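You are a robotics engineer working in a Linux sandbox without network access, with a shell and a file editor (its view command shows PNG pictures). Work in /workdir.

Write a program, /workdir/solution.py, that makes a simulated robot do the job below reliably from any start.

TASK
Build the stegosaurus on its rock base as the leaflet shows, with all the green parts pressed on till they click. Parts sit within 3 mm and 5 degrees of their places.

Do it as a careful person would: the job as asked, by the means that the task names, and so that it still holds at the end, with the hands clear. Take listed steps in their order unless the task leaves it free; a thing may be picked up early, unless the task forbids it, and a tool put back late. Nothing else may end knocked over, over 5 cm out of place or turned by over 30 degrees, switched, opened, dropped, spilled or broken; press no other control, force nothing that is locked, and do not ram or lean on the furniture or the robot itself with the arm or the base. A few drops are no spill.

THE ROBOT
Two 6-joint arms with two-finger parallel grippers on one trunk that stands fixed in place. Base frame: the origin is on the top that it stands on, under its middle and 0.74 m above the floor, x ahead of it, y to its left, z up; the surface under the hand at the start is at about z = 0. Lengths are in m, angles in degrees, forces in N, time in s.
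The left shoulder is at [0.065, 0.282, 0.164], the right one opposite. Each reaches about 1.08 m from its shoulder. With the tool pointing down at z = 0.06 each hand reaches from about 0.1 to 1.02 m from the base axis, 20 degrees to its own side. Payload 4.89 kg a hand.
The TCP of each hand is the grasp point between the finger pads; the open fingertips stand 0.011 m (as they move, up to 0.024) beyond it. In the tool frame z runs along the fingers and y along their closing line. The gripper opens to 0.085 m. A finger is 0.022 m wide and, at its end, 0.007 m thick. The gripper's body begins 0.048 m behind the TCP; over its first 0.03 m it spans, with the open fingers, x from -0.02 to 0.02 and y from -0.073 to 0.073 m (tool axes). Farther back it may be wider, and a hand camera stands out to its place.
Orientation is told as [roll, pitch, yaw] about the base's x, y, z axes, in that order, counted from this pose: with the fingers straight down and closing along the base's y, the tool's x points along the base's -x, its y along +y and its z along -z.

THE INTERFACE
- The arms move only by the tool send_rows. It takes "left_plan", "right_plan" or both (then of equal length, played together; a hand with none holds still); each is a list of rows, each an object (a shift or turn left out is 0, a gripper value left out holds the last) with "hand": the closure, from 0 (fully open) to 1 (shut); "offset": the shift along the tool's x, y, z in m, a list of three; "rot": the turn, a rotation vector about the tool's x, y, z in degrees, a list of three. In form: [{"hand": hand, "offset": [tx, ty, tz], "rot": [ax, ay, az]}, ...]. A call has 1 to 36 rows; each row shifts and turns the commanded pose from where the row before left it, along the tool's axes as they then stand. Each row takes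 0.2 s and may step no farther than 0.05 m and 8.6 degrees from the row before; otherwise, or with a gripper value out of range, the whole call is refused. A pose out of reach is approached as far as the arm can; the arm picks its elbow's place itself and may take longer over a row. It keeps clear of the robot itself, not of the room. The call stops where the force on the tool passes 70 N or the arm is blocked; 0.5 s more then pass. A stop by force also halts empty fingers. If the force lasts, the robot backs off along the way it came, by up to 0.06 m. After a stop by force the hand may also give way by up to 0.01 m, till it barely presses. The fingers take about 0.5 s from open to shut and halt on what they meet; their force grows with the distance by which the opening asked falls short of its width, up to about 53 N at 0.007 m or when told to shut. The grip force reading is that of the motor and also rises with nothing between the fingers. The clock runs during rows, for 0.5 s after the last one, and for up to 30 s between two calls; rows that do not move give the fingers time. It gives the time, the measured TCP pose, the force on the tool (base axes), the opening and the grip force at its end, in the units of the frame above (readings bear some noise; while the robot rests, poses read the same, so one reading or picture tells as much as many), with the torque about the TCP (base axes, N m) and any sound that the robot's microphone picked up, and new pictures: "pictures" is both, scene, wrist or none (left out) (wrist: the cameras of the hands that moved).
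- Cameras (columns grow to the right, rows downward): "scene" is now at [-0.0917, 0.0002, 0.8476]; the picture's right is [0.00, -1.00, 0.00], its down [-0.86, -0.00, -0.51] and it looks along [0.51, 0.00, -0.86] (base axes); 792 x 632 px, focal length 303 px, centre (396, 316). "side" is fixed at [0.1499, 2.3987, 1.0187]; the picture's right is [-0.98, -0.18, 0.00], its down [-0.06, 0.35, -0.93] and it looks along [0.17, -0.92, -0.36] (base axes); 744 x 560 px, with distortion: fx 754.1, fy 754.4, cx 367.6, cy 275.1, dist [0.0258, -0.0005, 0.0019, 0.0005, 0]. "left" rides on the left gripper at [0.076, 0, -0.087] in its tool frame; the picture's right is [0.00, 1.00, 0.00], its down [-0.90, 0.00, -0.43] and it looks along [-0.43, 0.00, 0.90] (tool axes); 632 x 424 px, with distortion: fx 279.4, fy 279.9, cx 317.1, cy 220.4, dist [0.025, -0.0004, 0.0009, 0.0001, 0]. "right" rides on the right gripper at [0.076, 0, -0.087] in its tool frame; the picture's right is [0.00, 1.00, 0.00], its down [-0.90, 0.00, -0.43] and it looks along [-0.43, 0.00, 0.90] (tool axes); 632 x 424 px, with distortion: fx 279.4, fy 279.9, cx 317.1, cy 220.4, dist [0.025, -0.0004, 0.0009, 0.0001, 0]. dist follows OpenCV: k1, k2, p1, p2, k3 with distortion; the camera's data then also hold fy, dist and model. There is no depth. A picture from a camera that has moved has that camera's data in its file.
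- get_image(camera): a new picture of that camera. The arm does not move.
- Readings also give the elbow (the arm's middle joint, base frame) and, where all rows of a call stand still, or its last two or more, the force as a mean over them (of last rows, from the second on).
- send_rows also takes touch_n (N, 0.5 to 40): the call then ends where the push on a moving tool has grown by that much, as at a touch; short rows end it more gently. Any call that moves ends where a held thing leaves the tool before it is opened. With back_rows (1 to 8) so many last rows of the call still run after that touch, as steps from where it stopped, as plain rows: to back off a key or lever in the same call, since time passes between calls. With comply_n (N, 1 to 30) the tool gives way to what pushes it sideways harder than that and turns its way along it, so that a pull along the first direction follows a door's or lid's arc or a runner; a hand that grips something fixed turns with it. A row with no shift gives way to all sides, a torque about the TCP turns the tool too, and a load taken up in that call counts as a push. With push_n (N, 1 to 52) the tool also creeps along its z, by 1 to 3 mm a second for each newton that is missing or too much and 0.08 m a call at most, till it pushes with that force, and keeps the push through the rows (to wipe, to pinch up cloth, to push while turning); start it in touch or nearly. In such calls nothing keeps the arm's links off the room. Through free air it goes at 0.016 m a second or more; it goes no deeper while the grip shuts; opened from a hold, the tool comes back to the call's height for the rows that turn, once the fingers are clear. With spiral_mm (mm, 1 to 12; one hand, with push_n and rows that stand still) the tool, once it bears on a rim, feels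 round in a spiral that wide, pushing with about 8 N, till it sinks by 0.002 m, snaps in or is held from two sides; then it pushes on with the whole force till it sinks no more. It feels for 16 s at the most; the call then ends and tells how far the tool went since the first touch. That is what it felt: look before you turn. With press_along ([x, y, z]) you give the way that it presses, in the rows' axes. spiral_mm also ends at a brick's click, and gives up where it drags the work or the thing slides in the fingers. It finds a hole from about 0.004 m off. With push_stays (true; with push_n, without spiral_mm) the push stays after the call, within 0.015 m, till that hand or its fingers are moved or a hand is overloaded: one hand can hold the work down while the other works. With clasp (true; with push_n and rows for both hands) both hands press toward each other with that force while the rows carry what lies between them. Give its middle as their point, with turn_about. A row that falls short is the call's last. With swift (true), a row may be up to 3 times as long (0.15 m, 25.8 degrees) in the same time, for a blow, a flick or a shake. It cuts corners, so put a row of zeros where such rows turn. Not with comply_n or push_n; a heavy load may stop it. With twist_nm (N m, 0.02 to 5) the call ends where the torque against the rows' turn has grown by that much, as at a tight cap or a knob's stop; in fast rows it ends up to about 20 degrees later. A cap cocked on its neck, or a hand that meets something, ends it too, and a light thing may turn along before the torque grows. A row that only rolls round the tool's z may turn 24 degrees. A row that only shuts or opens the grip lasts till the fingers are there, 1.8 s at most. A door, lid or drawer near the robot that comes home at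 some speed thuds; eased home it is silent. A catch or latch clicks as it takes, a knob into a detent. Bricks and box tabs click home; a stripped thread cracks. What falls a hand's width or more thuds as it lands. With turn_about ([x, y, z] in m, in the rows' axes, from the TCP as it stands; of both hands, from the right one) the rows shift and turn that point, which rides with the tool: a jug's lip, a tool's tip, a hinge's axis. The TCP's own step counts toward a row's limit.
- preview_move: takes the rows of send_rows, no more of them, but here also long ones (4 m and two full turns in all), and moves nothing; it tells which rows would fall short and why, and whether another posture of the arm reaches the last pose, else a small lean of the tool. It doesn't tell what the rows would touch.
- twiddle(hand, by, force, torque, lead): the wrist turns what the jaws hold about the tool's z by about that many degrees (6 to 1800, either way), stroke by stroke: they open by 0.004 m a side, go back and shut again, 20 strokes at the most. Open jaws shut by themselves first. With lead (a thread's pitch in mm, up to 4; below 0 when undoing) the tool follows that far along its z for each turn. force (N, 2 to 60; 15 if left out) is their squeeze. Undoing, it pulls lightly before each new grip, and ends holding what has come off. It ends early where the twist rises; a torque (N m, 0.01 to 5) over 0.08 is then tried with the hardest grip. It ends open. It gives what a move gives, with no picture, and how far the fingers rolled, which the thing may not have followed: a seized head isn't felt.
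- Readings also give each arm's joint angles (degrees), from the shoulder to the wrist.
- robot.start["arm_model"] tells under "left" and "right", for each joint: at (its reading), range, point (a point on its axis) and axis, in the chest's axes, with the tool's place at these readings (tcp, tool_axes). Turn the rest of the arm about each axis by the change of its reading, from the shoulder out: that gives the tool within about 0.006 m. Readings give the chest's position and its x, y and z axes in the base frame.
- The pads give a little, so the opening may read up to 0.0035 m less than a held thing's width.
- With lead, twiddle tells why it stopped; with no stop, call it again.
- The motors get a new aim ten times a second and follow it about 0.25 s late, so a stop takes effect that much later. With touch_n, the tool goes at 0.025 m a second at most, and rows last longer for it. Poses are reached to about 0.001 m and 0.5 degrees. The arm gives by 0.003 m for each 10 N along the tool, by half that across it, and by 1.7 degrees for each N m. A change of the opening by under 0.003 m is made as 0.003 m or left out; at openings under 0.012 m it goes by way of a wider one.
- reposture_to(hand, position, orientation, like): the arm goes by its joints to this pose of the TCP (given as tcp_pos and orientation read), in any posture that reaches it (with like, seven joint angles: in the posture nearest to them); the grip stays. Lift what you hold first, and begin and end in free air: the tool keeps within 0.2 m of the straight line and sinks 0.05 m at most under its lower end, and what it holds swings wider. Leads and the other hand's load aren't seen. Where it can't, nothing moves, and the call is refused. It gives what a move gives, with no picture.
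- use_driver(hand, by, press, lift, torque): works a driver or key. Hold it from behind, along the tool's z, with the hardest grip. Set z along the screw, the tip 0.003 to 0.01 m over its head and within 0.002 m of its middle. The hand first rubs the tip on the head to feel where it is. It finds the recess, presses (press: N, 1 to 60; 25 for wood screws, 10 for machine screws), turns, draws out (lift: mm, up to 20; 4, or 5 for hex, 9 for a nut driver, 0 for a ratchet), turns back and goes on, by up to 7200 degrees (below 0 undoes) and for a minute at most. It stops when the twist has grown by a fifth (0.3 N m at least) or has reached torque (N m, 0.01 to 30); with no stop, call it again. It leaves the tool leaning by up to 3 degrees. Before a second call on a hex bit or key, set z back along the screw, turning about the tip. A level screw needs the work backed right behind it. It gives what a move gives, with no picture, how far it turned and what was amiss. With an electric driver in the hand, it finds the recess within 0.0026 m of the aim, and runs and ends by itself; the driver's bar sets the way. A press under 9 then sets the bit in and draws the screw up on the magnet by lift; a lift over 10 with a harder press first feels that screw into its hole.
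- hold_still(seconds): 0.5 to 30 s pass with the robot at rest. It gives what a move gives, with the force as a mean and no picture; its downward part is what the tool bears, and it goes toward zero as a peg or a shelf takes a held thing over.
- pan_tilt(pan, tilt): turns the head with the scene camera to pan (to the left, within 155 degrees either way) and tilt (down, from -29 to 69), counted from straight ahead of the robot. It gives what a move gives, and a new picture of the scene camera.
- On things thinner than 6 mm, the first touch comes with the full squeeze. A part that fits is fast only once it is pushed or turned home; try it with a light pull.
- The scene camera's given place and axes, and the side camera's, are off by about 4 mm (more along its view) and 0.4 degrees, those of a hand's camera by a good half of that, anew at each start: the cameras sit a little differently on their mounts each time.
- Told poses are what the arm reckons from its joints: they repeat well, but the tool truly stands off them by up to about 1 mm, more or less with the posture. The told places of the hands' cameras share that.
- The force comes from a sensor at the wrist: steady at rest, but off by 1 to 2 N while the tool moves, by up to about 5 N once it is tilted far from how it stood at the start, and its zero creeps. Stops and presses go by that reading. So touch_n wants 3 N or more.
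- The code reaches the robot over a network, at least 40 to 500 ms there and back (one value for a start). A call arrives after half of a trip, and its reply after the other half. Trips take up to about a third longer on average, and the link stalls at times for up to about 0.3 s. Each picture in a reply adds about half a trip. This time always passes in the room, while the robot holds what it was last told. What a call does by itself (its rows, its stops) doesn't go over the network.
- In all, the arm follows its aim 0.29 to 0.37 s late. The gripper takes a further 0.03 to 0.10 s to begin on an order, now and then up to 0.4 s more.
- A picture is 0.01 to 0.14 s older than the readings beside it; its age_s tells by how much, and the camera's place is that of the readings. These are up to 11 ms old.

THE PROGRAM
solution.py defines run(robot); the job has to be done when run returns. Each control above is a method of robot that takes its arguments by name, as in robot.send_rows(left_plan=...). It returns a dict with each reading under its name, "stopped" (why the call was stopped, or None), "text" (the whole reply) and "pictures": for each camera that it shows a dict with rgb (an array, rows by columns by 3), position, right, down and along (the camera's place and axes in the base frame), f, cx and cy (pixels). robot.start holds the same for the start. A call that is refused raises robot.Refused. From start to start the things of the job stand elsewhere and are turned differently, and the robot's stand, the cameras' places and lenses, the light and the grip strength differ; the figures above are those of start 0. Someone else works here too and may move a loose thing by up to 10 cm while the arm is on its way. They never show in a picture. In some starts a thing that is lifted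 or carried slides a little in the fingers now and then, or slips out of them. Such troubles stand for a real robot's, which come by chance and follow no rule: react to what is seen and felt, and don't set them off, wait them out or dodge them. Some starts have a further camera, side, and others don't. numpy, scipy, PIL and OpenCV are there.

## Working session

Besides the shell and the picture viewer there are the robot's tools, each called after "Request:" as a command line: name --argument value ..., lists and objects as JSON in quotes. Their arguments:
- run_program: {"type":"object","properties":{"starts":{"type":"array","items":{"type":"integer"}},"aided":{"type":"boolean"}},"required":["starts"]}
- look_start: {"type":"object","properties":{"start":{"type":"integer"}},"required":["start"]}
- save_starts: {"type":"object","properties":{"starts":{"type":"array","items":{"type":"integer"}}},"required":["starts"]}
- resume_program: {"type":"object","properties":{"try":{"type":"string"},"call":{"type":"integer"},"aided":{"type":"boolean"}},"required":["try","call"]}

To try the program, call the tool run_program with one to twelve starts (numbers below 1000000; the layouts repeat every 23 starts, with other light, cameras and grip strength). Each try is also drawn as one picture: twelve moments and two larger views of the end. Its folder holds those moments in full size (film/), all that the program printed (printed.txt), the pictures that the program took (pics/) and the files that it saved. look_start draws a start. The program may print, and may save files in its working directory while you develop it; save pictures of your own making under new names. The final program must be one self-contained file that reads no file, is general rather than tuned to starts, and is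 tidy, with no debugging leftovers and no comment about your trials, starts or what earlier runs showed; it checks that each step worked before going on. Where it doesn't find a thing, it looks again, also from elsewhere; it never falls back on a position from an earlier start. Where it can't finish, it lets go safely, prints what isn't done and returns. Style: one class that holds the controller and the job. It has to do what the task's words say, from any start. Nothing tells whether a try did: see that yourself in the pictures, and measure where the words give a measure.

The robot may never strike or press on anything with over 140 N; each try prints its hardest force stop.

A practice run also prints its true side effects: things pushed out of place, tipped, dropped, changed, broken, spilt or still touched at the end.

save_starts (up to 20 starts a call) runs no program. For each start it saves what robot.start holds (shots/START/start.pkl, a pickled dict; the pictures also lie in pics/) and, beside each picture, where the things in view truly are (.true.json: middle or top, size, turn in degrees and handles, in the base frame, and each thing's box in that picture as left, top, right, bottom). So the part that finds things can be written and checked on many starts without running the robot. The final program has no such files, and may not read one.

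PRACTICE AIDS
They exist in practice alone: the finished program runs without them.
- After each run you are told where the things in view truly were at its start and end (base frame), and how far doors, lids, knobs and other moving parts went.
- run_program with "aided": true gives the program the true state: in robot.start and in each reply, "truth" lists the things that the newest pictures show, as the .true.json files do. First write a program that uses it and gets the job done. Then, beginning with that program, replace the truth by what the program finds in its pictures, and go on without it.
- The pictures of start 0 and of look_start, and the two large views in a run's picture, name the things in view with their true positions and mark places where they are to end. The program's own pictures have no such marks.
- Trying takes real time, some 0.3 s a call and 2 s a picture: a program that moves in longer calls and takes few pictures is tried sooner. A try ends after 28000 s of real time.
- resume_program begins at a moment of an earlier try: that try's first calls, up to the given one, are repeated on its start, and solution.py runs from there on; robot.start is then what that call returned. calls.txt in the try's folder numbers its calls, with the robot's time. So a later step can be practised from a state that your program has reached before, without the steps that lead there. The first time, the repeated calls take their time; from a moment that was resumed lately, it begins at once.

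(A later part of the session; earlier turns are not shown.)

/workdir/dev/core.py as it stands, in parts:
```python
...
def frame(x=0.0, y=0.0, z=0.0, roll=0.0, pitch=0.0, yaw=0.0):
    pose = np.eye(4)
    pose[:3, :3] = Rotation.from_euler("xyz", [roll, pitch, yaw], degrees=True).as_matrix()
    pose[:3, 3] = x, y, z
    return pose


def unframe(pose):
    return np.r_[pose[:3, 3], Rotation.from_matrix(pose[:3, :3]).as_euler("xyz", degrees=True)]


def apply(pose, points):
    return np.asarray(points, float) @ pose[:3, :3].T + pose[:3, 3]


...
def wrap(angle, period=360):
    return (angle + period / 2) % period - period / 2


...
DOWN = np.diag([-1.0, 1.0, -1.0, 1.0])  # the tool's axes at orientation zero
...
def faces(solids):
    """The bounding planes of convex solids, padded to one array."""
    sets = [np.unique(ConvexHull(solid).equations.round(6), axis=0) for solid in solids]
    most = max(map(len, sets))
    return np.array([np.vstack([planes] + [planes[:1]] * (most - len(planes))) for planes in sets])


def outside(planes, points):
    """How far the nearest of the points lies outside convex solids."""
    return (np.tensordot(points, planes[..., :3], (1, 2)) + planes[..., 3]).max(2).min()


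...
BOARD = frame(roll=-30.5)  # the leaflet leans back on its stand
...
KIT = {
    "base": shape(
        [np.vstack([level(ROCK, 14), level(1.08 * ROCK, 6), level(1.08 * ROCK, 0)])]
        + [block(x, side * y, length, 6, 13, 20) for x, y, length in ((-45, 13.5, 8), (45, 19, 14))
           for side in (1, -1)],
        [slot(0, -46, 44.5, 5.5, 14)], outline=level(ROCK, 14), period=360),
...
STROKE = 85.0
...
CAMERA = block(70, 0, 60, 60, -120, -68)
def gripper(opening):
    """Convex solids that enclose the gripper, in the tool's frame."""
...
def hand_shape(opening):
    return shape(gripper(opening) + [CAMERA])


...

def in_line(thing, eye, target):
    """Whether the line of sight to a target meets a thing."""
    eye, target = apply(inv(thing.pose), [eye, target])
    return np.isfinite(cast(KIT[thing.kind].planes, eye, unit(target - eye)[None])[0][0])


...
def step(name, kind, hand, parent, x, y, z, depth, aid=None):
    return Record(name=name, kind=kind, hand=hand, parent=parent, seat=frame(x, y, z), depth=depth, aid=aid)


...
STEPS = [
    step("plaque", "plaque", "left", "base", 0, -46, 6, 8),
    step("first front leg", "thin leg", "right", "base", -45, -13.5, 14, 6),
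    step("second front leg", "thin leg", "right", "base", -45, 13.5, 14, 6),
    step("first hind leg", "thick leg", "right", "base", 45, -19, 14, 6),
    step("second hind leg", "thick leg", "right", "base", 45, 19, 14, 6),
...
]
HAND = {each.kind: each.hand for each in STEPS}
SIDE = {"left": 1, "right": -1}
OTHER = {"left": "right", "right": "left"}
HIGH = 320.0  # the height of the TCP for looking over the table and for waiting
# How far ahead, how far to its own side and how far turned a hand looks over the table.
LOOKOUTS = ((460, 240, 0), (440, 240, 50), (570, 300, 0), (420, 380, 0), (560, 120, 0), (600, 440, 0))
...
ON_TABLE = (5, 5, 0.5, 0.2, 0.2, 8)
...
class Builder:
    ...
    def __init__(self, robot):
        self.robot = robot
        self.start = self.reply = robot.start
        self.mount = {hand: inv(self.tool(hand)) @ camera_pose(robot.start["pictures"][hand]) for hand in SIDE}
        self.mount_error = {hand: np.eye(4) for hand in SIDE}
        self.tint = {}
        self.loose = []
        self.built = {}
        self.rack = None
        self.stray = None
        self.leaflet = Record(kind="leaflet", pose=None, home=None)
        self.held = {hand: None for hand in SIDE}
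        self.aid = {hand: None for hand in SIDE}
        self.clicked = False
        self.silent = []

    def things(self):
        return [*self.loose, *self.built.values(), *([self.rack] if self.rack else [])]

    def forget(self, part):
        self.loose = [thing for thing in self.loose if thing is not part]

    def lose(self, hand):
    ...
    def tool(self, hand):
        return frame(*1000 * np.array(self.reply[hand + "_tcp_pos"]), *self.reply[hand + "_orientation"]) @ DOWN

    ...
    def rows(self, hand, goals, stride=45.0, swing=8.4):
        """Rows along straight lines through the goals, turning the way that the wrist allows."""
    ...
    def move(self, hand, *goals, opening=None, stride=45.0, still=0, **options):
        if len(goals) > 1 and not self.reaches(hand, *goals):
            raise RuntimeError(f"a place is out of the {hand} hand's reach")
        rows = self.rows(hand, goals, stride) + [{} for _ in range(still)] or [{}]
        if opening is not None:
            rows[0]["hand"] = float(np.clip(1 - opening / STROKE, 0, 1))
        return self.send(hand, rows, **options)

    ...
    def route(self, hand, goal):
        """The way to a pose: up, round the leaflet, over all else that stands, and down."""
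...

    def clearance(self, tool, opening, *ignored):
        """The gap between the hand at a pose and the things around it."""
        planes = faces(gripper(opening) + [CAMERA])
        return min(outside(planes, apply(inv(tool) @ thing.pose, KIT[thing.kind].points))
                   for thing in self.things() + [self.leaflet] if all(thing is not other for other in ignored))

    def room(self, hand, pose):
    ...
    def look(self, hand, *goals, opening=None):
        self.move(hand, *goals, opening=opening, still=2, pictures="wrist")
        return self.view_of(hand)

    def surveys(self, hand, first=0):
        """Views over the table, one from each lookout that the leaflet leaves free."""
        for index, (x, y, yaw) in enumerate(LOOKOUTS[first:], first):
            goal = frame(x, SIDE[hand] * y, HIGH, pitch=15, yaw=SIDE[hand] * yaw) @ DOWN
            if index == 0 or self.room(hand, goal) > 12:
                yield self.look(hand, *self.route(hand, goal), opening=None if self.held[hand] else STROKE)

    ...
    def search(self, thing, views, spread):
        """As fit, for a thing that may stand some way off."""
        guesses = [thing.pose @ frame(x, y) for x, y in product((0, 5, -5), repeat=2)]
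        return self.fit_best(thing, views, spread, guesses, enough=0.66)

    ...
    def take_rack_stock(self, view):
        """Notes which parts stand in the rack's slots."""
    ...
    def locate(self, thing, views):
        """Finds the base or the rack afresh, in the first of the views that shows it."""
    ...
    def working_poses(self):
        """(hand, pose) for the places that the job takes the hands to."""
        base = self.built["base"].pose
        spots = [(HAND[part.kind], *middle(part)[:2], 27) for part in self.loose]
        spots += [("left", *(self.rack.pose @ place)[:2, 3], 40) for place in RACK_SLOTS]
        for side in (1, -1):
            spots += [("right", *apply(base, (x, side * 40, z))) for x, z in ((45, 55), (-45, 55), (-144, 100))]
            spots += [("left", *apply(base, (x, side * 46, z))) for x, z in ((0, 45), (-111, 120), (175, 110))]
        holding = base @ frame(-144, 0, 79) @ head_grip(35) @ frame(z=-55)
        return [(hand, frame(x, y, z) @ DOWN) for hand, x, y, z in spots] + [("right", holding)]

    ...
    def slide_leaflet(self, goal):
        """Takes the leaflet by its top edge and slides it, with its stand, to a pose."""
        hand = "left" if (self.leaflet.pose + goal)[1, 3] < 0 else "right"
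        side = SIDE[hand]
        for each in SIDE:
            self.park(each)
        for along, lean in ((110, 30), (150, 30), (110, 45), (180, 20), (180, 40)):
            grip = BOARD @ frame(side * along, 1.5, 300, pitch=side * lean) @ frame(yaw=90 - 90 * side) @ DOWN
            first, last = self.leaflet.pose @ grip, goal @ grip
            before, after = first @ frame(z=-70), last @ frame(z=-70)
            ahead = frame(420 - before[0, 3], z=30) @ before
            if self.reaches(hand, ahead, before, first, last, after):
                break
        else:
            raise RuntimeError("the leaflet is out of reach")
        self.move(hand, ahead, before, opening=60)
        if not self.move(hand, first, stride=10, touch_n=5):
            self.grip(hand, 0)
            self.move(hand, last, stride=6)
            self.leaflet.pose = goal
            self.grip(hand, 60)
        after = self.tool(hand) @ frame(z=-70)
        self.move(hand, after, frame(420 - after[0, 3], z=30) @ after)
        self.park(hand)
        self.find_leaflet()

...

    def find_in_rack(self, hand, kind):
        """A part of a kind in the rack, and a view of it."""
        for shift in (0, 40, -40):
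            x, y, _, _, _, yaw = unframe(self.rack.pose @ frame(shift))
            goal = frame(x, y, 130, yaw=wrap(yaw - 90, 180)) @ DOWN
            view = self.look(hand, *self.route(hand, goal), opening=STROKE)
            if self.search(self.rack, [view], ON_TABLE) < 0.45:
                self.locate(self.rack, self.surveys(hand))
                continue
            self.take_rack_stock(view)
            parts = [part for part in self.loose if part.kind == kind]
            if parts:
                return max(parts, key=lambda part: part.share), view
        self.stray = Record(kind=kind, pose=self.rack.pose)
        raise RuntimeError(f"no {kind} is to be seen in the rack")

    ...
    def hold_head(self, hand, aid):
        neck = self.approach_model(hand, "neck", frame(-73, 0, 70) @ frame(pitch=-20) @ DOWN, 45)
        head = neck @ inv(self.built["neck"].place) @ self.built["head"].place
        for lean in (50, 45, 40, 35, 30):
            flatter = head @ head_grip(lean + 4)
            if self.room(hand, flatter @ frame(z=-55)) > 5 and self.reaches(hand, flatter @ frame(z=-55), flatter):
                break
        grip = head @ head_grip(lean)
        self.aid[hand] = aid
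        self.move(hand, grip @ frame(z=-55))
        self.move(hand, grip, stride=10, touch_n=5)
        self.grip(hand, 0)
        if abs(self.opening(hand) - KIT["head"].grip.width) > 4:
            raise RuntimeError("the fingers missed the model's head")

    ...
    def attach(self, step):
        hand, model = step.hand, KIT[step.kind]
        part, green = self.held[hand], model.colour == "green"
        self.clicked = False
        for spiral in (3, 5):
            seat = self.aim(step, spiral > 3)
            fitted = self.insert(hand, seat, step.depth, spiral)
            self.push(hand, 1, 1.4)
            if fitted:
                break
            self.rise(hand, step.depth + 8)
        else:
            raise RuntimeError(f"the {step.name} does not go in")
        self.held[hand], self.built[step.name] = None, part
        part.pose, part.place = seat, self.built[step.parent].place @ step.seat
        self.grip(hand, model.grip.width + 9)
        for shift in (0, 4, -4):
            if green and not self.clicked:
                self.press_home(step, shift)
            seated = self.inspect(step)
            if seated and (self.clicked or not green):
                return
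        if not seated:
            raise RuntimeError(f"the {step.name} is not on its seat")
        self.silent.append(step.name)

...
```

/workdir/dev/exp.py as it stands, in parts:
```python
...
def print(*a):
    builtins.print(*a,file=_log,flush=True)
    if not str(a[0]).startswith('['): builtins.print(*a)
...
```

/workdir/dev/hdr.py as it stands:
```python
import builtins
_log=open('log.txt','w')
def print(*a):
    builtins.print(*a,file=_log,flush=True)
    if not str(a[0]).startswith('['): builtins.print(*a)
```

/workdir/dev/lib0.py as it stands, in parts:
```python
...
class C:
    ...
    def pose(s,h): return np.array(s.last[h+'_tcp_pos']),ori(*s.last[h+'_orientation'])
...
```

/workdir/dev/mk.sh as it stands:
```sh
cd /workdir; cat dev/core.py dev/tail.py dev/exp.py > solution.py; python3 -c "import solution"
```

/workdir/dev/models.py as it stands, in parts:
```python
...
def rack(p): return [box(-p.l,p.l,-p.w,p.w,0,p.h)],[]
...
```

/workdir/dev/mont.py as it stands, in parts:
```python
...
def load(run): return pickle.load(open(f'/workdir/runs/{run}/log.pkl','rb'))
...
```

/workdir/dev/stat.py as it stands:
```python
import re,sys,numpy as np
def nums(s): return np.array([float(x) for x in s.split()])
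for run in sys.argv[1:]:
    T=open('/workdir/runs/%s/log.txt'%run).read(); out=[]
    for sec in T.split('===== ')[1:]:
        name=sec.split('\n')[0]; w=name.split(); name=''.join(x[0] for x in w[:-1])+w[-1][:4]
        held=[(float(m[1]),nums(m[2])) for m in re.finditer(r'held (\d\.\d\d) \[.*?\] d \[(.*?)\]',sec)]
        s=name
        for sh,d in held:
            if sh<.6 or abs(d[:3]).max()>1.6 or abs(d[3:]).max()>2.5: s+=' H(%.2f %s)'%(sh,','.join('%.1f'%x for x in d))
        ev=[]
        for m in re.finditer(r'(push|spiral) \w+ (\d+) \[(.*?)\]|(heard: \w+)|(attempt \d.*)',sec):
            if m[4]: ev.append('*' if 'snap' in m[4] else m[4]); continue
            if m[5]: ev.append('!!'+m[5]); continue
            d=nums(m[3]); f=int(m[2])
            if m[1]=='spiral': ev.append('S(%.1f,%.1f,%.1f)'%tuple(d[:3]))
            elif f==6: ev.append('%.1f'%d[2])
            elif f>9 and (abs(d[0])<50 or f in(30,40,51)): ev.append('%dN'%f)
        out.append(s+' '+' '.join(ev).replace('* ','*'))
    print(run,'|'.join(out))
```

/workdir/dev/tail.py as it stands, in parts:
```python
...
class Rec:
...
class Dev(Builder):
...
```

```bash
cd /workdir; grep -v 'fit\|best' runs/029_start3/log.txt | tail -50; python3 dev/stat.py 028_start9 028_start3 028_start21 2>&1 | head -80
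```

```text
[264 484]    push left 8 [528.  -23.2 127.7   0.  -15.1 -83.1] F [-0.7, -0.3, 7.6] open 0.0
[265 487]    push left 50 [528.  -23.1 127.5   0.2 -15.5 -83.2] F [-11.1, 4.2, 50.6] open 0.0
[267 491]   stock orange plate [476. 119.  76.] 0.58 r0; yellow plate [547. 152.  76.] 0.53 r0; red plate [558. 200.  77.] 0.86 r0; orange plate [511. 264.  77.] 0.88 r0; pink plate [570. 250.  77.] 0.86 r0; spike [523. 313.  77.] 0.82 r0; spike [582. 299.  76.] 0.80 r0; head [ 341. -449.  115.] 0.83 r215
[268 491]   grasp (0, 38) gap 177.7
[272 498]   closed right w 24 open 23.9 off [ 0.12  0.09 -0.36  0.3   0.1  -0.08]
above [-0.41  0.15  8.28 -0.06 -0.03 -0.19] [0.4, -0.3, -0.2] [0.04, 0.07, 0.02] open 23.90 50.1 False 278
[279 511]    push right 2 [ 0.4   0.22  6.2  -0.16 -0.23 -0.19] F [1.0, 3.4, 2.0] open 23.9
p2 [ 0.4   0.22  6.2  -0.16 -0.23 -0.19] [1.0, 3.4, 2.0] [0.11, 0.02, 0.0] open 23.90 50.0 False 279
[280 514]    push right 6 [ 0.3  -0.17  5.21 -0.16 -0.33 -0.19] F [-0.2, 3.3, 5.4] open 23.9
p6 [ 0.3  -0.17  5.21 -0.16 -0.33 -0.19] [-0.2, 3.3, 5.4] [0.14, 0.01, 0.02] open 23.90 49.6 False 280
[281 519]   TEXT right the right tool went since the first touch: [0.0004, 0.0006, -0.0008] | stopped in row 3 (right hand): it sank and bears again, or is held from two sides; the commanded pose is now the measured one
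[281 519]    spiral right 8 [ 0.46 -0.26  4.43  0.34  0.57 -0.89] F [-0.4, -0.2, 2.3] open 23.9
spiral [ 0.46 -0.26  4.43  0.34  0.57 -0.89] [-0.4, -0.2, 2.3] [0.08, 0.14, -0.02] open 23.90 49.8 False 281
[282 522]    push right 18 [ 0.34 -0.49  3.93  0.24  0.57 -0.79] F [-3.9, -1.4, 16.2] open 23.9
p18 [ 0.34 -0.49  3.93  0.24  0.57 -0.79] [-3.9, -1.4, 16.2] [0.13, 0.21, 0.01] open 23.90 50.0 False 282
[283 524]    push right 1 [ 0.52 -0.21  4.42  0.24  0.67 -0.79] F [0.2, -0.5, 1.5] open 23.9
p1 [ 0.52 -0.21  4.42  0.24  0.67 -0.79] [0.2, -0.5, 1.5] [0.05, 0.04, 0.01] open 23.90 49.3 False 283
[284 527]    push right 18 [ 0.46 -0.3   3.63  0.24  0.57 -0.79] F [-4.0, -2.4, 18.0] open 23.9
p18 [ 0.46 -0.3   3.63  0.24  0.57 -0.79] [-4.0, -2.4, 18.0] [0.17, 0.21, 0.04] open 23.90 49.8 False 284
yaw [ 0.32 -0.7   2.74 -0.06  0.37 -0.59] [-4.5, -1.8, 16.1] [0.1, 0.18, 0.06] open 23.90 49.8 False 285
pitch [ 0.26 -0.56  2.24  0.44  0.47 -0.59] [-5.0, -2.1, 18.2] [0.09, 0.11, 0.02] open 23.90 49.5 False 286
roll [ 0.18 -0.57  1.92  0.24  0.67 -0.79] [-4.2, -1.8, 18.9] [0.12, 0.22, 0.01] open 23.90 50.0 False 287
x [ 0.17 -0.67  1.82  0.24  0.67 -0.79] [-4.7, -2.2, 18.7] [0.13, 0.14, 0.01] open 23.90 49.4 False 288
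y [ 0.15 -0.77  1.72  0.24  0.67 -0.79] [-4.7, -2.1, 18.6] [0.15, 0.12, 0.01] open 23.90 49.6 False 289
[290 547]    push right 1 [ 0.13 -0.57  1.81  0.25  0.77 -0.79] F [0.5, -0.6, 1.1] open 23.9
p1 [ 0.13 -0.57  1.81  0.25  0.77 -0.79] [0.5, -0.6, 1.1] [0.08, 0.05, -0.02] open 23.90 50.2 False 290
pos0 [ 0.08 -0.65  1.72  0.04  0.67 -0.79] [-1.4, -2.3, 15.3] [0.13, 0.08, -0.01] open 23.90 49.7 False 291
pos1 [-0.05 -0.84  1.62  0.04  0.67 -0.79] [-2.2, -2.0, 19.9] [0.04, 0.17, 0.0] open 23.90 49.9 False 292
pos2 [-0.41 -1.    0.31  0.05  0.77 -0.79] [-3.5, -3.2, 22.1] [0.08, 0.1, 0.01] open 23.90 49.5 False 293
pos3 [-0.33 -1.11 -0.19  0.05  0.77 -0.69] [-4.0, -2.9, 24.6] [0.11, 0.16, 0.06] open 23.90 49.4 False 294
pos4 [-0.58 -1.17 -0.9   0.05  0.87 -0.49] [-5.0, -3.0, 29.7] [0.03, 0.19, 0.16] open 23.90 49.7 False 295
pos5 [-0.59 -1.26 -1.1   0.05  0.87 -0.39] [-5.7, -3.0, 32.2] [-0.02, 0.22, 0.23] open 23.90 49.4 False 296
[297 561]    push right 1 [-0.18 -0.22 -0.6   0.25  0.87 -0.59] F [0.9, -0.6, -0.5] open 23.9
p1 [-0.18 -0.22 -0.6   0.25  0.87 -0.59] [0.9, -0.6, -0.5] [-0.02, 0.01, 0.09] open 23.90 49.8 False 297
028_start9 plaq 7.8 S(-0.5,0.3,-0.1)|ffleg 2.1 *26N|sfleg 1.3 *26N|fhleg 1.3 *26N|shleg 1.1 *26N|bell 0.4|back 0.9 26N 30N *40N|neck 1.2 *26N|tail 1.1 *26N|head H(0.42 1.0,0.2,-0.6,0.8,1.9,0.4) H(0.44 1.1,-0.7,-0.6,-1.0,-2.3,-1.3) H(0.40 0.5,0.7,-0.4,0.9,3.3,0.6) H(0.48 -3.0,-0.8,-0.5,-2.1,8.3,-1.3) H(0.36 0.3,0.0,0.2,1.8,1.4,0.3) H(0.53 -4.8,-0.4,-2.1,-0.9,15.5,-0.9) 4.4 S(-0.4,-0.9,3.0) !!attempt 1: the neck is not to be seen on the model 3.0 *26N|foplat -0.6|rplat -0.5|hoplat !!attempt 1: the fingers did not get hold of the orange plate !!attempt 2: the back is not to be seen on the model -0.5|pnplat -0.2|ynplat 0.5|ytplat 1.2|ptplat -0.9|ispik -0.4|ospik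 0.3
028_start3 plaq 6.7 S(-0.2,-3.4,-0.8)|ffleg 1.8 26N *30N|sfleg 1.3 *26N|fhleg 1.6 *26N|shleg 1.6 *26N|bell -0.3|back 1.1 26N 30N *40N|neck 1.8 *26N|tail 6.1 S(-0.5,0.5,0.6) 26N *30N|head 5.4 S(0.6,-0.3,4.8) 18N !!attempt 1: the head is not on its seat 6.3 S(-0.2,0.6,5.5) 18N !!attempt 2: the head is not on its seat 6.1 S(-0.1,0.6,5.7) 18N !!attempt 3: the head is not on its seat 6.1 S(0.3,0.4,5.1) 18N !!attempt 4: the head is not on its seat 5.8 S(0.3,1.4,5.1) 18N !!attempt 5: the head is not on its seat 6.0 S(0.4,1.3,5.5) 18N !!attempt 6: the head is not on its seat 5.6 S(0.6,-0.2,4.6) 18N !!attempt 7: the head is not on its seat
028_start21 plaq 7.6 S(3.3,-0.8,-0.4)|ffleg 1.9 *26N|sfleg 1.4 *26N|fhleg 1.7 *26N|shleg 1.1 *26N|bell -0.3|back 0.5 *26N|neck 2.1 26N 30N *40N|tail 1.1 26N *30N|head 5.4 S(1.0,-0.3,4.8) 18N *30N|foplat 8.8 S(-2.3,0.6,-1.9)|rplat 8.4 S(-1.9,0.7,-0.9)|hoplat -0.2|pnplat -0.0|ynplat -0.8|ytplat -0.7|ptplat -0.8|ispik 0.3|ospik -0.3
```

```bash
cd /workdir; grep -h 'SLIDE' runs/02[2-8]*/log.txt runs/02[2-8]*/printed.txt 2>/dev/null | sort -u -k4 | head -40; echo; grep -h ' grasp (' runs/02[5-8]*/log.txt | awk '{print $NF, $0}' | sort -n | head -20; python3 -c "
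import pickle;d=pickle.load(open('shots/21/start.pkl','rb'));print(d['arm_model']['left'])"
```

```text
[7 14] SLIDE [ 290. -140.    0.    0.    0.   86.] [284.8    0.71   0.     0.     0.    86.  ]
[7 14] SLIDE [ 298.  -129.     0.     0.     0.    90.5] [296.87   1.     0.     0.     0.    90.5 ]
[7 13] SLIDE [ 312.  -125.     0.     0.     0.    88.5] [315.14  -5.04   0.     0.     0.    88.5 ]
[7 15] SLIDE [263.   67.    0.    0.    0.   88.5] [291.42   6.24   0.     0.     0.    88.5 ]
[472 857] SLIDE [263.  -5.   0.   0.   0.  86.] [275.  -77.    0.    0.    0.   86.5]
[6 13] SLIDE [263.  64.   0.   0.   0.  88.] [290.89   2.99   0.     0.     0.    88.  ]
[7 14] SLIDE [263. -91.   0.   0.   0.  93.] [288.25   0.45   0.     0.     0.    93.  ]
[448 837] SLIDE [263.43 -63.04   0.     0.     0.    93.  ] [265. -93.   0.   0.   0.  93.]
[6 12] SLIDE [265. -93.   0.   0.   0.  93.] [263.43 -63.04   0.     0.     0.    93.  ]
[354 482] SLIDE [275.    0.    0.    0.    0.   89.5] [275. -99.   0.   0.   0.  89.]
[7 13] SLIDE [275.  -77.    0.    0.    0.   86.5] [249.33  -5.3    0.     0.     0.    86.5 ]
[7 13] SLIDE [275. -99.   0.   0.   0.  89.] [306.92  10.46   0.     0.     0.    89.  ]
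[6 12] SLIDE [277.  -99.    0.    0.    0.   89.5] [277.09 -89.     0.     0.     0.    89.5 ]
[365 594] SLIDE [277.09 -89.     0.     0.     0.    89.5 ] [277.  -99.    0.    0.    0.   89.5]
[468 949] SLIDE [283.   3.   0.   0.   0.  85.] [ 290. -140.    0.    0.    0.   86.]
[7 13] SLIDE [283.  -26.    0.    0.    0.   96.5] [311.68 -12.67   0.     0.     0.    96.5 ]
[511 1007] SLIDE [284.  -2.   0.   0.   0.  93.] [263. -91.   0.   0.   0.  93.]
[474 893] SLIDE [286.   0.   0.   0.   0.  85.] [292. -48.   0.   0.   0.  86.]
[329 437] SLIDE [288.  -11.    0.    0.    0.   91.5] [305. -58.   0.   0.   0.  91.]
[486 896] SLIDE [288.  -16.    0.    0.    0.   92.5] [303. -58.   0.   0.   0.  91.]
[460 946] SLIDE [290.89   2.99   0.     0.     0.    88.  ] [263.  64.   0.   0.   0.  88.]
[7 13] SLIDE [292. -48.   0.   0.   0.  86.] [295.49   1.88   0.     0.     0.    86.  ]
[339 546] SLIDE [297.   -7.    0.    0.    0.   90.5] [ 298.  -129.     0.     0.     0.    90.5]
[137 219] SLIDE [297.   2.   0.   0.   0.  89.] [281.83  -7.74   0.     0.     0.    89.  ]
[473 885] SLIDE [297.  -7.   0.   0.   0.  91.] [ 298.  -129.     0.     0.     0.    90.5]
[769 1031] SLIDE [298.   7.   0.   0.   0.  89.] [275. -99.   0.   0.   0.  89.]
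[495 854] SLIDE [298.   9.   0.   0.   0.  89.] [275. -99.   0.   0.   0.  89.]
[7 11] SLIDE [303. -58.   0.   0.   0.  91.] [287.13  -8.27   0.     0.     0.    91.  ]
[7 12] SLIDE [305. -58.   0.   0.   0.  91.] [289.13  -8.27   0.     0.     0.    91.  ]
[470 860] SLIDE [308.   -4.    0.    0.    0.   88.5] [ 312.  -125.     0.     0.     0.    88.5]
[857 1610] SLIDE [310. -10.   0.   0.   0.  96.] [283.  -26.    0.    0.    0.   96.5]

-13.9 [448 890]   grasp (-30, 14) gap -13.9
-13.9 [471 932]   grasp (-30, 14) gap -13.9
-13.7 [356 727]   grasp (-30, 19) gap -13.7
-13.7 [425 850]   grasp (-30, 14) gap -13.7
-13.3 [402 808]   grasp (-30, 14) gap -13.3
-13.3 [494 974]   grasp (-30, 14) gap -13.3
-12.7 [379 767]   grasp (-30, 14) gap -12.7
-12.2 [296 606]   grasp (-30, 19) gap -12.2
0.5 [186 395]   grasp (-30, 36) gap 0.5
2.0 [247 570]   grasp (-15, 65) gap 2.0
2.3 [234 478]   grasp (0, 70) gap 2.3
3.4 [66 123]   grasp (0, 36) gap 3.4
3.6 [355 281]   grasp (0, 36) gap 3.6
4.4 [26 55]   grasp (0, 19) gap 4.4
4.4 [26 58]   grasp (0, 19) gap 4.4
4.4 [31 68]   grasp (0, 19) gap 4.4
4.4 [46 104]   grasp (0, 19) gap 4.4
4.4 [46 88]   grasp (0, 19) gap 4.4
4.4 [46 92]   grasp (0, 19) gap 4.4
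4.4 [46 97]   grasp (0, 19) gap 4.4
{'at': [-5.03, 5.7, 0.0, 88.06, 93.77, 89.97, -5.03], 'range': [[-170.0, 170.0], [-95.0, 112.0], [0.0, 0.0], [2.0, 164.0], [-66.0, 273.0], [-170.0, 170.0], [-175.0, 175.0]], 'point': [[0.06, 0.42, 0.0], [0.0721, 0.2825, 0.0], [0.0721, 0.2825, 0.0], [0.1027, 0.4167, 0.4229], [0.4923, 0.451, 0.3972], [0.5034, 0.3245, 0.3972], [0.6031, 0.3332, 0.2973]], 'axis': [[0.0, 0.0, -1.0], [-0.0877, 0.9961, 0.0], [0.0, 0.0, 0.0], [-0.0877, 0.9961, 0.0], [0.0877, -0.9961, 0.0], [0.9961, 0.0877, 0.0003], [-0.0003, 0.0005, 1.0]], 'slides': [False, False, False, False, False, False, False], 'tcp': [0.6031, 0.3332, 0.1552], 'tool_axes': [[-1.0, -0.0001, -0.0003], [-0.0001, 1.0, -0.0005], [0.0003, -0.0005, -1.0]]}
```

```bash
cd /workdir; cat dev/hdr.py > dev/exp.py; cat >> dev/exp.py <<'EOF'
def run(robot):
    b=Dev(Rec(robot)); b.leaflet.pose=frame(283,3,yaw=85); h='left'; side=1
    b.move(h,frame(500,330,HIGH)@DOWN); b.move('right',frame(500,-330,HIGH)@DOWN)
    seen=set()
    for x,yaw in ((283,85),(250,82),(250,96),(310,80)):
      here=frame(x,0,yaw=yaw); goal=frame(x+5,-140,yaw=yaw)
      for flip in (0,180):
        out=[]
        for along,lean in product((60,110,150,190),(0,15,30,45,60)):
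            grip = BOARD @ frame(side * along, 1.5, 300, pitch=side * lean) @ frame(yaw=90 - 90 * side+flip) @ DOWN
            first, last = here @ grip, goal @ grip
            before, after = first @ frame(z=-70), last @ frame(z=-70)
            ahead = frame(420 - before[0, 3], z=30) @ before
            ws=[ahead,before,first,last,after]; k=5
            t=robot.preview_move(left_plan=b.rows(h,ws,150,35))['text']
            if 'short' in t:
                ns=np.cumsum([0]+[0]*5); ns=[len(b.rows(h,ws[:i+1],150,35)) for i in range(5)]
                print('[',x,yaw,flip,along,lean,ns,t.replace('\n',' | ')[:330]); k=0
            out.append('%d/%d:%s'%(along,lean,'ok' if k else '-'))
        print(x,yaw,flip,' '.join(o for o in out if 'ok' in o))
EOF
sh dev/mk.sh; rm -f log.txt
```

```text
(no output)
```

Request:
run_program --starts '[21]'

```text
start 21: the program ran to its end; ended at 49 s after 162 calls; force stops 0; side effects: none; picture: runs/030_start21/film.png
truly, at the start (base frame, m): rock base middle [0.465, -0.049, 0.011], turned 114.0 degrees; model belly middle [0.518, -0.373, 0.016], turned 93.0 degrees; red back plate middle [0.561, 0.282, 0.03], turned 92.0 degrees; orange back plate middle [0.504, 0.18, 0.026], turned 92.0 degrees; orange back plate middle [0.5, 0.33, 0.026], turned 92.0 degrees; yellow back plate middle [0.563, 0.232, 0.023], turned 92.0 degrees; pink back plate middle [0.501, 0.28, 0.02], turned 92.0 degrees; yellow back plate middle [0.503, 0.23, 0.023], turned 92.0 degrees; pink back plate middle [0.56, 0.331, 0.02], turned 92.0 degrees; tail spike middle [0.498, 0.38, 0.024], turned 92.0 degrees; tail spike middle [0.558, 0.381, 0.024], turned 92.0 degrees; title plaque middle [0.564, 0.182, 0.018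], turned 92.0 degrees; thin leg middle [0.643, -0.182, 0.022], turned 60.0 degrees; thin leg middle [0.658, -0.399, 0.022], turned 101.0 degrees; thick leg middle [0.582, -0.3, 0.022], turned 74.0 degrees; thick leg middle [0.58, -0.446, 0.022], turned 100.0 degrees
truly, at the end (base frame, m): rock base middle [0.465, -0.049, 0.011], turned 114.0 degrees; model belly middle [0.518, -0.373, 0.016], turned 93.0 degrees; red back plate middle [0.561, 0.282, 0.03], turned 92.0 degrees; orange back plate middle [0.504, 0.18, 0.026], turned 92.0 degrees; orange back plate middle [0.5, 0.33, 0.026], turned 92.0 degrees; yellow back plate middle [0.563, 0.232, 0.023], turned 92.0 degrees; pink back plate middle [0.501, 0.28, 0.02], turned 92.0 degrees; yellow back plate middle [0.503, 0.23, 0.023], turned 92.0 degrees; pink back plate middle [0.56, 0.331, 0.02], turned 92.0 degrees; tail spike middle [0.498, 0.38, 0.024], turned 92.0 degrees; tail spike middle [0.558, 0.381, 0.024], turned 92.0 degrees; title plaque middle [0.564, 0.182, 0.018], turned 92.0 degrees; thin leg middle [0.643, -0.182, 0.022], turned 60.0 degrees; thin leg middle [0.658, -0.399, 0.022], turned 101.0 degrees; thick leg middle [0.582, -0.3, 0.022], turned 74.0 degrees; thick leg middle [0.58, -0.446, 0.022], turned 100.0 degrees
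283 85 0 60/0:ok 60/15:ok 60/30:ok 110/0:ok 110/15:ok 150/0:ok 150/15:ok 190/0:ok
283 85 180 60/0:ok 60/15:ok 60/30:ok 110/0:ok 110/15:ok 150/0:ok 150/15:ok 190/0:ok
250 82 0 60/15:ok 60/30:ok 110/15:ok 150/0:ok 150/15:ok 190/0:ok
250 82 180 60/15:ok 60/30:ok 110/15:ok 150/0:ok 150/15:ok 190/0:ok
250 96 0 60/45:ok 150/30:ok
250 96 180 60/45:ok 150/30:ok 190/15:ok
310 80 0 60/0:ok 60/15:ok 60/30:ok 110/0:ok 110/15:ok 150/0:ok 150/15:ok 190/0:ok
310 80 180 60/0:ok 60/15:ok 60/30:ok 110/0:ok 110/15:ok 150/0:ok 150/15:ok 190/0:ok
```

```bash
cd /workdir; grep '^\[ [0-9]* [0-9]* 0 ' runs/030_start21/log.txt | cut -c1-260 | head -60
```

```text
[ 283 85 0 60 45 [4, 7, 8, 9, 10] left hand would fall short: row 7, 9, 10 (row 7: the arm can't take that pose from this posture; short by 0.08 m and 0.0 degrees; another posture of the arm reaches the last pose)
[ 283 85 0 60 60 [5, 7, 8, 9, 10] left hand would fall short: row 7, 8, 9, 10 (row 7: the arm would meet the robot's body; short by 0.107 m and 0.0 degrees; another posture of the arm reaches the last pose)
[ 283 85 0 110 30 [4, 7, 8, 9, 10] left hand would fall short: row 7 (row 7: the arm can't take that pose from this posture; short by 0.073 m and 0.0 degrees; another posture of the arm reaches the last pose)
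[ 283 85 0 110 45 [4, 7, 8, 9, 10] left hand would fall short: row 6, 7, 8, 9, 10 (row 6: the arm would meet the robot's body; short by 0.043 m and 0.0 degrees; another posture of the arm reaches the last pose)
[ 283 85 0 110 60 [5, 7, 8, 9, 10] left hand would fall short: row 6, 7, 8, 9, 10 (row 6: the arm would meet the robot's body; short by 0.009 m and 0.0 degrees; no clear posture reaches the last pose from here; it does with the tool turned by [-7.0, -7.0, 11.0
[ 283 85 0 150 30 [4, 7, 8, 9, 10] left hand would fall short: row 6, 7, 8, 9 (row 6: the arm can't take that pose from this posture; short by 0.041 m and 0.0 degrees; another posture of the arm reaches the last pose)
[ 283 85 0 150 45 [4, 6, 7, 8, 9] left hand would fall short: row 5, 6, 7, 8 (row 5: the arm would meet the robot's body; short by 0.04 m and 0.0 degrees; another posture of the arm reaches the last pose)
[ 283 85 0 150 60 [5, 7, 8, 9, 10] left hand would fall short: row 7, 8, 9, 10 (row 7: the arm would meet the robot's body; short by 0.132 m and 0.0 degrees; no clear posture reaches the last pose from here; it does with the tool turned by [-4.0, 6.0, -13.0] d
[ 283 85 0 190 15 [4, 7, 8, 9, 10] left hand would fall short: row 6, 7, 8 (row 6: the arm can't take that pose from this posture; short by 0.007 m and 0.0 degrees; another posture of the arm reaches the last pose)
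[ 283 85 0 190 30 [4, 7, 8, 9, 10] left hand would fall short: row 6, 7, 8, 9 (row 6: the arm would meet the robot's body; short by 0.09 m and 0.0 degrees; another posture of the arm reaches the last pose)
[ 283 85 0 190 45 [4, 6, 7, 8, 9] left hand would fall short: row 5, 6, 7, 8, 9 (row 5: the arm would meet the robot's body; short by 0.043 m and 0.0 degrees; no clear posture reaches the last pose from here; it does with the tool turned by [-6.0, -10.0, 9.0] 
[ 283 85 0 190 60 [5, 7, 8, 9, 10] left hand would fall short: row 7, 8, 9, 10 (row 7: the arm would meet the robot's body; short by 0.127 m and 0.0 degrees; no clear posture reaches the last pose from here; it does with the tool turned by [-8.0, 11.0, -27.0] 
[ 250 82 0 60 0 [4, 7, 8, 9, 10] left hand would fall short: row 10 (row 10: the arm would meet the robot's body; short by 0.025 m and 0.0 degrees; no clear posture reaches the last pose from here; it does with the tool turned by [-13.0, 2.0, -8.0] degrees abo
[ 250 82 0 60 45 [4, 7, 8, 9, 10] left hand would fall short: row 6, 7, 8, 9, 10 (row 6: the arm can't take that pose from this posture; short by 0.006 m and 0.0 degrees; another posture of the arm reaches the last pose)
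[ 250 82 0 60 60 [4, 7, 8, 9, 10] left hand would fall short: row 6, 7, 8, 9, 10 (row 6: the arm would meet the robot's body; short by 0.027 m and 0.0 degrees; another posture of the arm reaches the last pose)
[ 250 82 0 110 0 [4, 7, 8, 9, 10] left hand would fall short: row 10 (row 10: the arm would meet the robot's body; short by 0.009 m and 0.0 degrees; no clear posture reaches the last pose from here; it does with the tool turned by [-11.0, -9.0, -5.0] degrees a
[ 250 82 0 110 30 [4, 7, 8, 9, 10] left hand would fall short: row 6, 7, 8 (row 6: the arm can't take that pose from this posture; short by 0.016 m and 0.0 degrees; another posture of the arm reaches the last pose)
[ 250 82 0 110 45 [4, 7, 8, 9, 10] left hand would fall short: row 6, 7, 8, 9 (row 6: the arm would meet the robot's body; short by 0.065 m and 0.0 degrees; another posture of the arm reaches the last pose)
[ 250 82 0 110 60 [4, 7, 8, 9, 10] left hand would fall short: row 6, 7, 8, 9, 10 (row 6: the arm would meet the robot's body; short by 0.06 m and 0.0 degrees; another posture of the arm reaches the last pose)
[ 250 82 0 150 30 [4, 7, 8, 9, 10] left hand would fall short: row 6, 7, 8, 9 (row 6: the arm would meet the robot's body; short by 0.065 m and 0.0 degrees; another posture of the arm reaches the last pose)
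[ 250 82 0 150 45 [4, 7, 8, 9, 10] left hand would fall short: row 6, 7, 8, 9, 10 (row 6: the arm would meet the robot's body; short by 0.104 m and 0.0 degrees; another posture of the arm reaches the last pose)
[ 250 82 0 150 60 [4, 7, 8, 9, 10] left hand would fall short: row 6, 7, 8, 9, 10 (row 6: the arm would meet the robot's body; short by 0.038 m and 0.0 degrees; no clear posture reaches the last pose from here; it does with the tool turned by [-4.0, 6.0, -13.0
[ 250 82 0 190 15 [4, 7, 8, 9, 10] left hand would fall short: row 6, 7, 8 (row 6: the arm can't take that pose from this posture; short by 0.044 m and 0.0 degrees; another posture of the arm reaches the last pose)
[ 250 82 0 190 30 [4, 7, 8, 9, 10] left hand would fall short: row 5, 6, 7, 8, 9 (row 5: the arm would meet the robot's body; short by 0.006 m and 0.0 degrees; another posture of the arm reaches the last pose)
[ 250 82 0 190 45 [4, 7, 8, 9, 10] left hand would fall short: row 6, 7, 8, 9, 10 (row 6: the arm would meet the robot's body; short by 0.073 m and 0.0 degrees; no clear posture reaches the last pose from here; it does with the tool turned by [7.0, 10.0, -9.0]
[ 250 82 0 190 60 [4, 7, 8, 9, 10] left hand would fall short: row 6, 7, 8, 9, 10 (row 6: the arm would meet the robot's body; short by 0.053 m and 0.0 degrees; no clear posture reaches the last pose from here; it does with the tool turned by [-7.0, 12.0, -27.
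[ 250 96 0 60 0 [4, 7, 8, 9, 10] left hand would fall short: row 7, 8, 9, 10 (row 7: joint 6 at its end (1 is at the shoulder); short by 0.058 m and 0.0 degrees; no clear posture reaches the last pose from here; it does with the tool turned by [-10.0, 10.0, -5
[ 250 96 0 60 15 [4, 7, 8, 9, 10] left hand would fall short: row 7, 9, 10 (row 7: joint 6 at its end (1 is at the shoulder); short by 0.007 m and 0.0 degrees; no clear posture reaches the last pose from here; it does with the tool turned by [-9.0, 9.0, -8.0] 
[ 250 96 0 60 30 [4, 7, 8, 9, 10] left hand would fall short: row 9, 10 (row 9: the arm would meet the robot's body; short by 0.007 m and 0.0 degrees; no clear posture reaches the last pose from here; it does with the tool turned by [-13.0, -1.0, -8.0] degrees
[ 250 96 0 60 60 [5, 8, 9, 10, 11] left hand would fall short: row 7, 8, 9, 10, 11 (row 7: the arm can't take that pose from this posture; short by 0.026 m and 0.0 degrees; another posture of the arm reaches the last pose)
[ 250 96 0 110 0 [4, 7, 8, 9, 10] left hand would fall short: row 7, 8, 9, 10 (row 7: joint 6 at its end (1 is at the shoulder); short by 0.054 m and 1.0 degrees; no clear posture reaches the last pose from here; it does with the tool turned by [-10.0, 10.0, -
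[ 250 96 0 110 15 [4, 7, 8, 9, 10] left hand would fall short: row 7, 9, 10 (row 7: joint 6 at its end (1 is at the shoulder); short by 0.01 m and 0.0 degrees; no clear posture reaches the last pose from here; it does with the tool turned by [-9.0, 9.0, -8.0] 
[ 250 96 0 110 30 [4, 7, 8, 9, 10] left hand would fall short: row 10 (row 10: the arm would meet the robot's body; short by 0.025 m and 0.0 degrees; no clear posture reaches the last pose from here; it does with the tool turned by [-7.0, 8.0, -10.0] degrees a
[ 250 96 0 110 45 [5, 8, 9, 10, 11] left hand would fall short: row 7, 8, 9 (row 7: the arm can't take that pose from this posture; short by 0.047 m and 0.0 degrees; another posture of the arm reaches the last pose)
[ 250 96 0 110 60 [5, 8, 9, 10, 11] left hand would fall short: row 7, 8, 9, 10, 11 (row 7: the arm would meet the robot's body; short by 0.094 m and 0.0 degrees; another posture of the arm reaches the last pose)
[ 250 96 0 150 0 [4, 7, 8, 9, 10] left hand would fall short: row 7, 8, 9, 10 (row 7: joint 6 at its end (1 is at the shoulder); short by 0.052 m and 0.0 degrees; no clear posture reaches the last pose from here; it does with the tool turned by [-10.0, 10.0, -
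[ 250 96 0 150 15 [4, 7, 8, 9, 10] left hand would fall short: row 7, 10 (row 7: joint 6 at its end (1 is at the shoulder); short by 0.012 m and 0.0 degrees; no clear posture reaches the last pose from here; it does with the tool turned by [-9.0, 9.0, -8.0] de
[ 250 96 0 150 45 [5, 8, 9, 10, 11] left hand would fall short: row 7, 8, 9, 10 (row 7: the arm would meet the robot's body; short by 0.105 m and 0.0 degrees; another posture of the arm reaches the last pose)
[ 250 96 0 150 60 [5, 8, 9, 10, 11] left hand would fall short: row 6, 7, 8, 9, 10, 11 (row 6: the arm would meet the robot's body; short by 0.024 m and 0.0 degrees; another posture of the arm reaches the last pose)
[ 250 96 0 190 0 [4, 7, 8, 9, 10] left hand would fall short: row 7, 8, 9, 10 (row 7: joint 6 at its end (1 is at the shoulder); short by 0.05 m and 0.0 degrees; no clear posture reaches the last pose from here; it does with the tool turned by [-10.0, 10.0, -5
[ 250 96 0 190 15 [4, 7, 8, 9, 10] left hand would fall short: row 7, 10 (row 7: joint 6 at its end (1 is at the shoulder); short by 0.016 m and 0.0 degrees; no clear posture reaches the last pose from here; it does with the tool turned by [0.0, -15.0, 3.0] de
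[ 250 96 0 190 30 [4, 7, 8, 9, 10] left hand would fall short: row 6, 7, 8, 9 (row 6: the arm can't take that pose from this posture; short by 0.091 m and 0.0 degrees; another posture of the arm reaches the last pose)
[ 250 96 0 190 45 [5, 8, 9, 10, 11] left hand would fall short: row 6, 7, 8, 9, 10, 11 (row 6: the arm would meet the robot's body; short by 0.035 m and 0.0 degrees; another posture of the arm reaches the last pose)
[ 250 96 0 190 60 [5, 8, 9, 10, 11] left hand would fall short: row 6, 7, 8, 9, 10, 11 (row 6: the arm would meet the robot's body; short by 0.019 m and 0.0 degrees; no clear posture reaches the last pose from here; it does with the tool turned by [-6.0, -8.0,
[ 310 80 0 60 45 [4, 6, 7, 8, 9] left hand would fall short: row 6, 7 (row 6: the arm can't take that pose from this posture; short by 0.056 m and 0.0 degrees; another posture of the arm reaches the last pose)
[ 310 80 0 60 60 [4, 6, 7, 8, 9] left hand would fall short: row 6, 7, 8, 9 (row 6: the arm would meet the robot's body; short by 0.07 m and 0.0 degrees; another posture of the arm reaches the last pose)
[ 310 80 0 110 30 [4, 6, 7, 8, 9] left hand would fall short: row 6, 7 (row 6: the arm can't take that pose from this posture; short by 0.071 m and 0.0 degrees; another posture of the arm reaches the last pose)
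[ 310 80 0 110 45 [4, 6, 7, 8, 9] left hand would fall short: row 6, 7 (row 6: the arm would meet the robot's body; short by 0.111 m and 0.0 degrees; another posture of the arm reaches the last pose)
[ 310 80 0 110 60 [4, 6, 7, 8, 9] left hand would fall short: row 6, 7, 8, 9 (row 6: the arm would meet the robot's body; short by 0.085 m and 0.0 degrees; another posture of the arm reaches the last pose)
[ 310 80 0 150 30 [4, 6, 7, 8, 9] left hand would fall short: row 6, 7 (row 6: the arm would meet the robot's body; short by 0.114 m and 0.0 degrees; another posture of the arm reaches the last pose)
[ 310 80 0 150 45 [4, 6, 7, 8, 9] left hand would fall short: row 5, 6, 7, 8, 9 (row 5: the arm would meet the robot's body; short by 0.012 m and 0.0 degrees; another posture of the arm reaches the last pose)
[ 310 80 0 150 60 [4, 6, 7, 8, 9] left hand would fall short: row 6, 7, 8, 9 (row 6: the arm would meet the robot's body; short by 0.067 m and 0.0 degrees; another posture of the arm reaches the last pose)
[ 310 80 0 190 15 [4, 6, 7, 8, 9] left hand would fall short: row 6, 7 (row 6: the arm can't take that pose from this posture; short by 0.095 m and 0.0 degrees; another posture of the arm reaches the last pose)
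[ 310 80 0 190 30 [4, 6, 7, 8, 9] left hand would fall short: row 5, 6, 7, 8 (row 5: the arm would meet the robot's body; short by 0.029 m and 0.0 degrees; another posture of the arm reaches the last pose)
[ 310 80 0 190 45 [4, 6, 7, 8, 9] left hand would fall short: row 6, 7, 8, 9 (row 6: the arm would meet the robot's body; short by 0.104 m and 0.0 degrees; no clear posture reaches the last pose from here; it does with the tool turned by [-4.0, 8.0, -12.0] deg
[ 310 80 0 190 60 [4, 6, 7, 8, 9] left hand would fall short: row 6, 7, 8, 9 (row 6: the arm would meet the robot's body; short by 0.09 m and 0.0 degrees; no clear posture reaches the last pose from here; it does with the tool turned by [-3.0, 6.0, -13.0] degr
```

```bash
cd /workdir; python3 - <<'EOF'
import re
s=open('dev/core.py').read()
def rep(a,b,n=1):
    global s
    assert s.count(a)==n,(a,s.count(a))
    s=s.replace(a,b)

# leaflet
rep('''        for along, lean in ((110, 30), (150, 30), (110, 45), (180, 20), (180, 40)):
''','''        for lean, along in product((30, 15, 45, 0), (110, 60, 150, 190)):
''')
rep('''            before, after = first @ frame(z=-70), last @ frame(z=-70)
''','''            before, after = frame(z=70) @ first, frame(z=70) @ last
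''')
rep('''        after = self.tool(hand) @ frame(z=-70)
        self.move(hand, after, frame(420''','''        after = frame(z=70) @ self.tool(hand)
        self.move(hand, after, frame(420''')

# places of the steps
rep('''HAND = {each.kind: each.hand for each in STEPS}
''','''HAND = {each.kind: each.hand for each in STEPS}
PLACES = {"base": np.eye(4)}  # the pose of each part on the base
for each in STEPS:
    PLACES[each.name] = PLACES[each.parent] @ each.seat
''')
rep('''        self.stray = None
        self.leaflet =''','''        self.stray = None
        self.aside = []
        self.leaflet =''')
rep('''        return [*self.loose, *self.built.values(),''','''        return [*self.loose, *self.aside, *self.built.values(),''')
rep('''        self.loose = [thing for thing in self.loose if thing is not part]
''','''        for things in (self.loose, self.aside):
            things[:] = [thing for thing in things if thing is not part]
''')
rep('''        part.pose, part.place = seat, self.built[step.parent].place @ step.seat
''','''        part.pose, part.place = seat, PLACES[step.name]
''')
rep('''        head = neck @ inv(self.built["neck"].place) @ self.built["head"].place
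''','''        head = neck @ inv(PLACES["neck"]) @ PLACES["head"]
''')
rep('''        holding = base @ frame(-144, 0, 79) @ head_grip''','''        holding = base @ PLACES["head"] @ head_grip''')

# clearance
rep('''    def clearance(self, tool, opening, *ignored):
        """The gap between the hand at a pose and the things around it."""
        planes = faces(gripper(opening) + [CAMERA])
        return min(outside(planes, apply(inv(tool) @ thing.pose, KIT[thing.kind].points))
                   for thing in self.things() + [self.leaflet] if all(thing is not other for other in ignored))
''','''    def clearance(self, tool, opening, *ignored):
        """The gap between the hand and the things around it, on its way down to a pose."""
        things = [thing for thing in self.things() + [self.leaflet] if all(thing is not other for other in ignored)]
        return way_down(tool, opening, things)
''')
rep('''def in_line(thing, eye, target):''','''def way_down(tool, opening, things):
    """The least gap between some things and a hand that comes straight down to a pose."""
    points = np.vstack([apply(thing.pose, KIT[thing.kind].points) for thing in things])
    near = points[np.argsort(norm(points[:, :2] - tool[:2, 3], axis=1))]
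    near = near[:1 + (norm(near[:, :2] - tool[:2, 3], axis=1) < 180).sum()]
    return min(outside(hand_shape(opening).planes, apply(inv(frame(z=z) @ tool), near)) for z in (0, 25, 50, 75))


def in_line(thing, eye, target):''')

# rack
rep('''    def find_in_rack(self, hand, kind):
        """A part of a kind in the rack, and a view of it."""
        for shift in (0, 40, -40):
            x, y, _, _, _, yaw = unframe(self.rack.pose @ frame(shift))
            goal = frame(x, y, 130, yaw=wrap(yaw - 90, 180)) @ DOWN
            view = self.look(hand, *self.route(hand, goal), opening=STROKE)
            if self.search(self.rack, [view], ON_TABLE) < 0.45:
                self.locate(self.rack, self.surveys(hand))
                continue
            self.take_rack_stock(view)
            parts = [part for part in self.loose if part.kind == kind]
            if parts:
                return max(parts, key=lambda part: part.share), view
''','''    def view_rack(self, hand, shift):
        """Takes stock of the rack from above a place along it; returns the view."""
        for _ in range(3):
            x, y, _, _, _, yaw = unframe(self.rack.pose @ frame(shift))
            goal = frame(x, y, 130, yaw=wrap(yaw - 90, 180)) @ DOWN
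            view = self.look(hand, *self.route(hand, goal), opening=STROKE)
            if self.search(self.rack, [view], ON_TABLE) > 0.45:
                self.take_rack_stock(view)
                return view
            self.locate(self.rack, self.surveys(hand))
        raise RuntimeError("the rack is not to be seen")

    def find_in_rack(self, hand, kind):
        """A part of a kind in the rack, and a view of it."""
        for shift in (0, 40, -40):
            view = self.view_rack(hand, shift)
            parts = [part for part in self.loose if part.kind == kind]
            if parts:
                return max(parts, key=lambda part: part.share), view
''')
open('dev/core.py','w').write(s)
EOF
grep -n 'clearance(' dev/core.py dev/tail.py; grep -h 'best rack' runs/028*/log.txt | awk '{print $5}' | sort -n | head -20 | tr '\n' ' '; grep -c 'best rack' runs/028*/log.txt
```

```text
dev/core.py:731:    def clearance(self, tool, opening, *ignored):
dev/core.py:1108:                gap = self.clearance(self.grasp(part, lean), opening, part)
dev/core.py:1183:            if all(self.clearance(goal, STROKE) > 12 and self.room(hand, goal) > 5 for goal in goals):
dev/tail.py:37:        r=super().choose_grasp(*a); s.say('  grasp',r,'gap %.1f'%s.clearance(s.grasp(a[1],r[0]),r[1],a[1])); return r
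0.63 0.63 0.64 0.66 0.67 0.68 0.68 0.68 0.69 0.69 0.69 0.69 0.69 0.69 0.70 0.70 0.70 0.70 0.70 0.70 runs/028_start15/log.txt:11
runs/028_start19/log.txt:11
runs/028_start21/log.txt:12
runs/028_start22/log.txt:11
runs/028_start3/log.txt:2
runs/028_start4/log.txt:11
runs/028_start6/log.txt:12
runs/028_start9/log.txt:12
```

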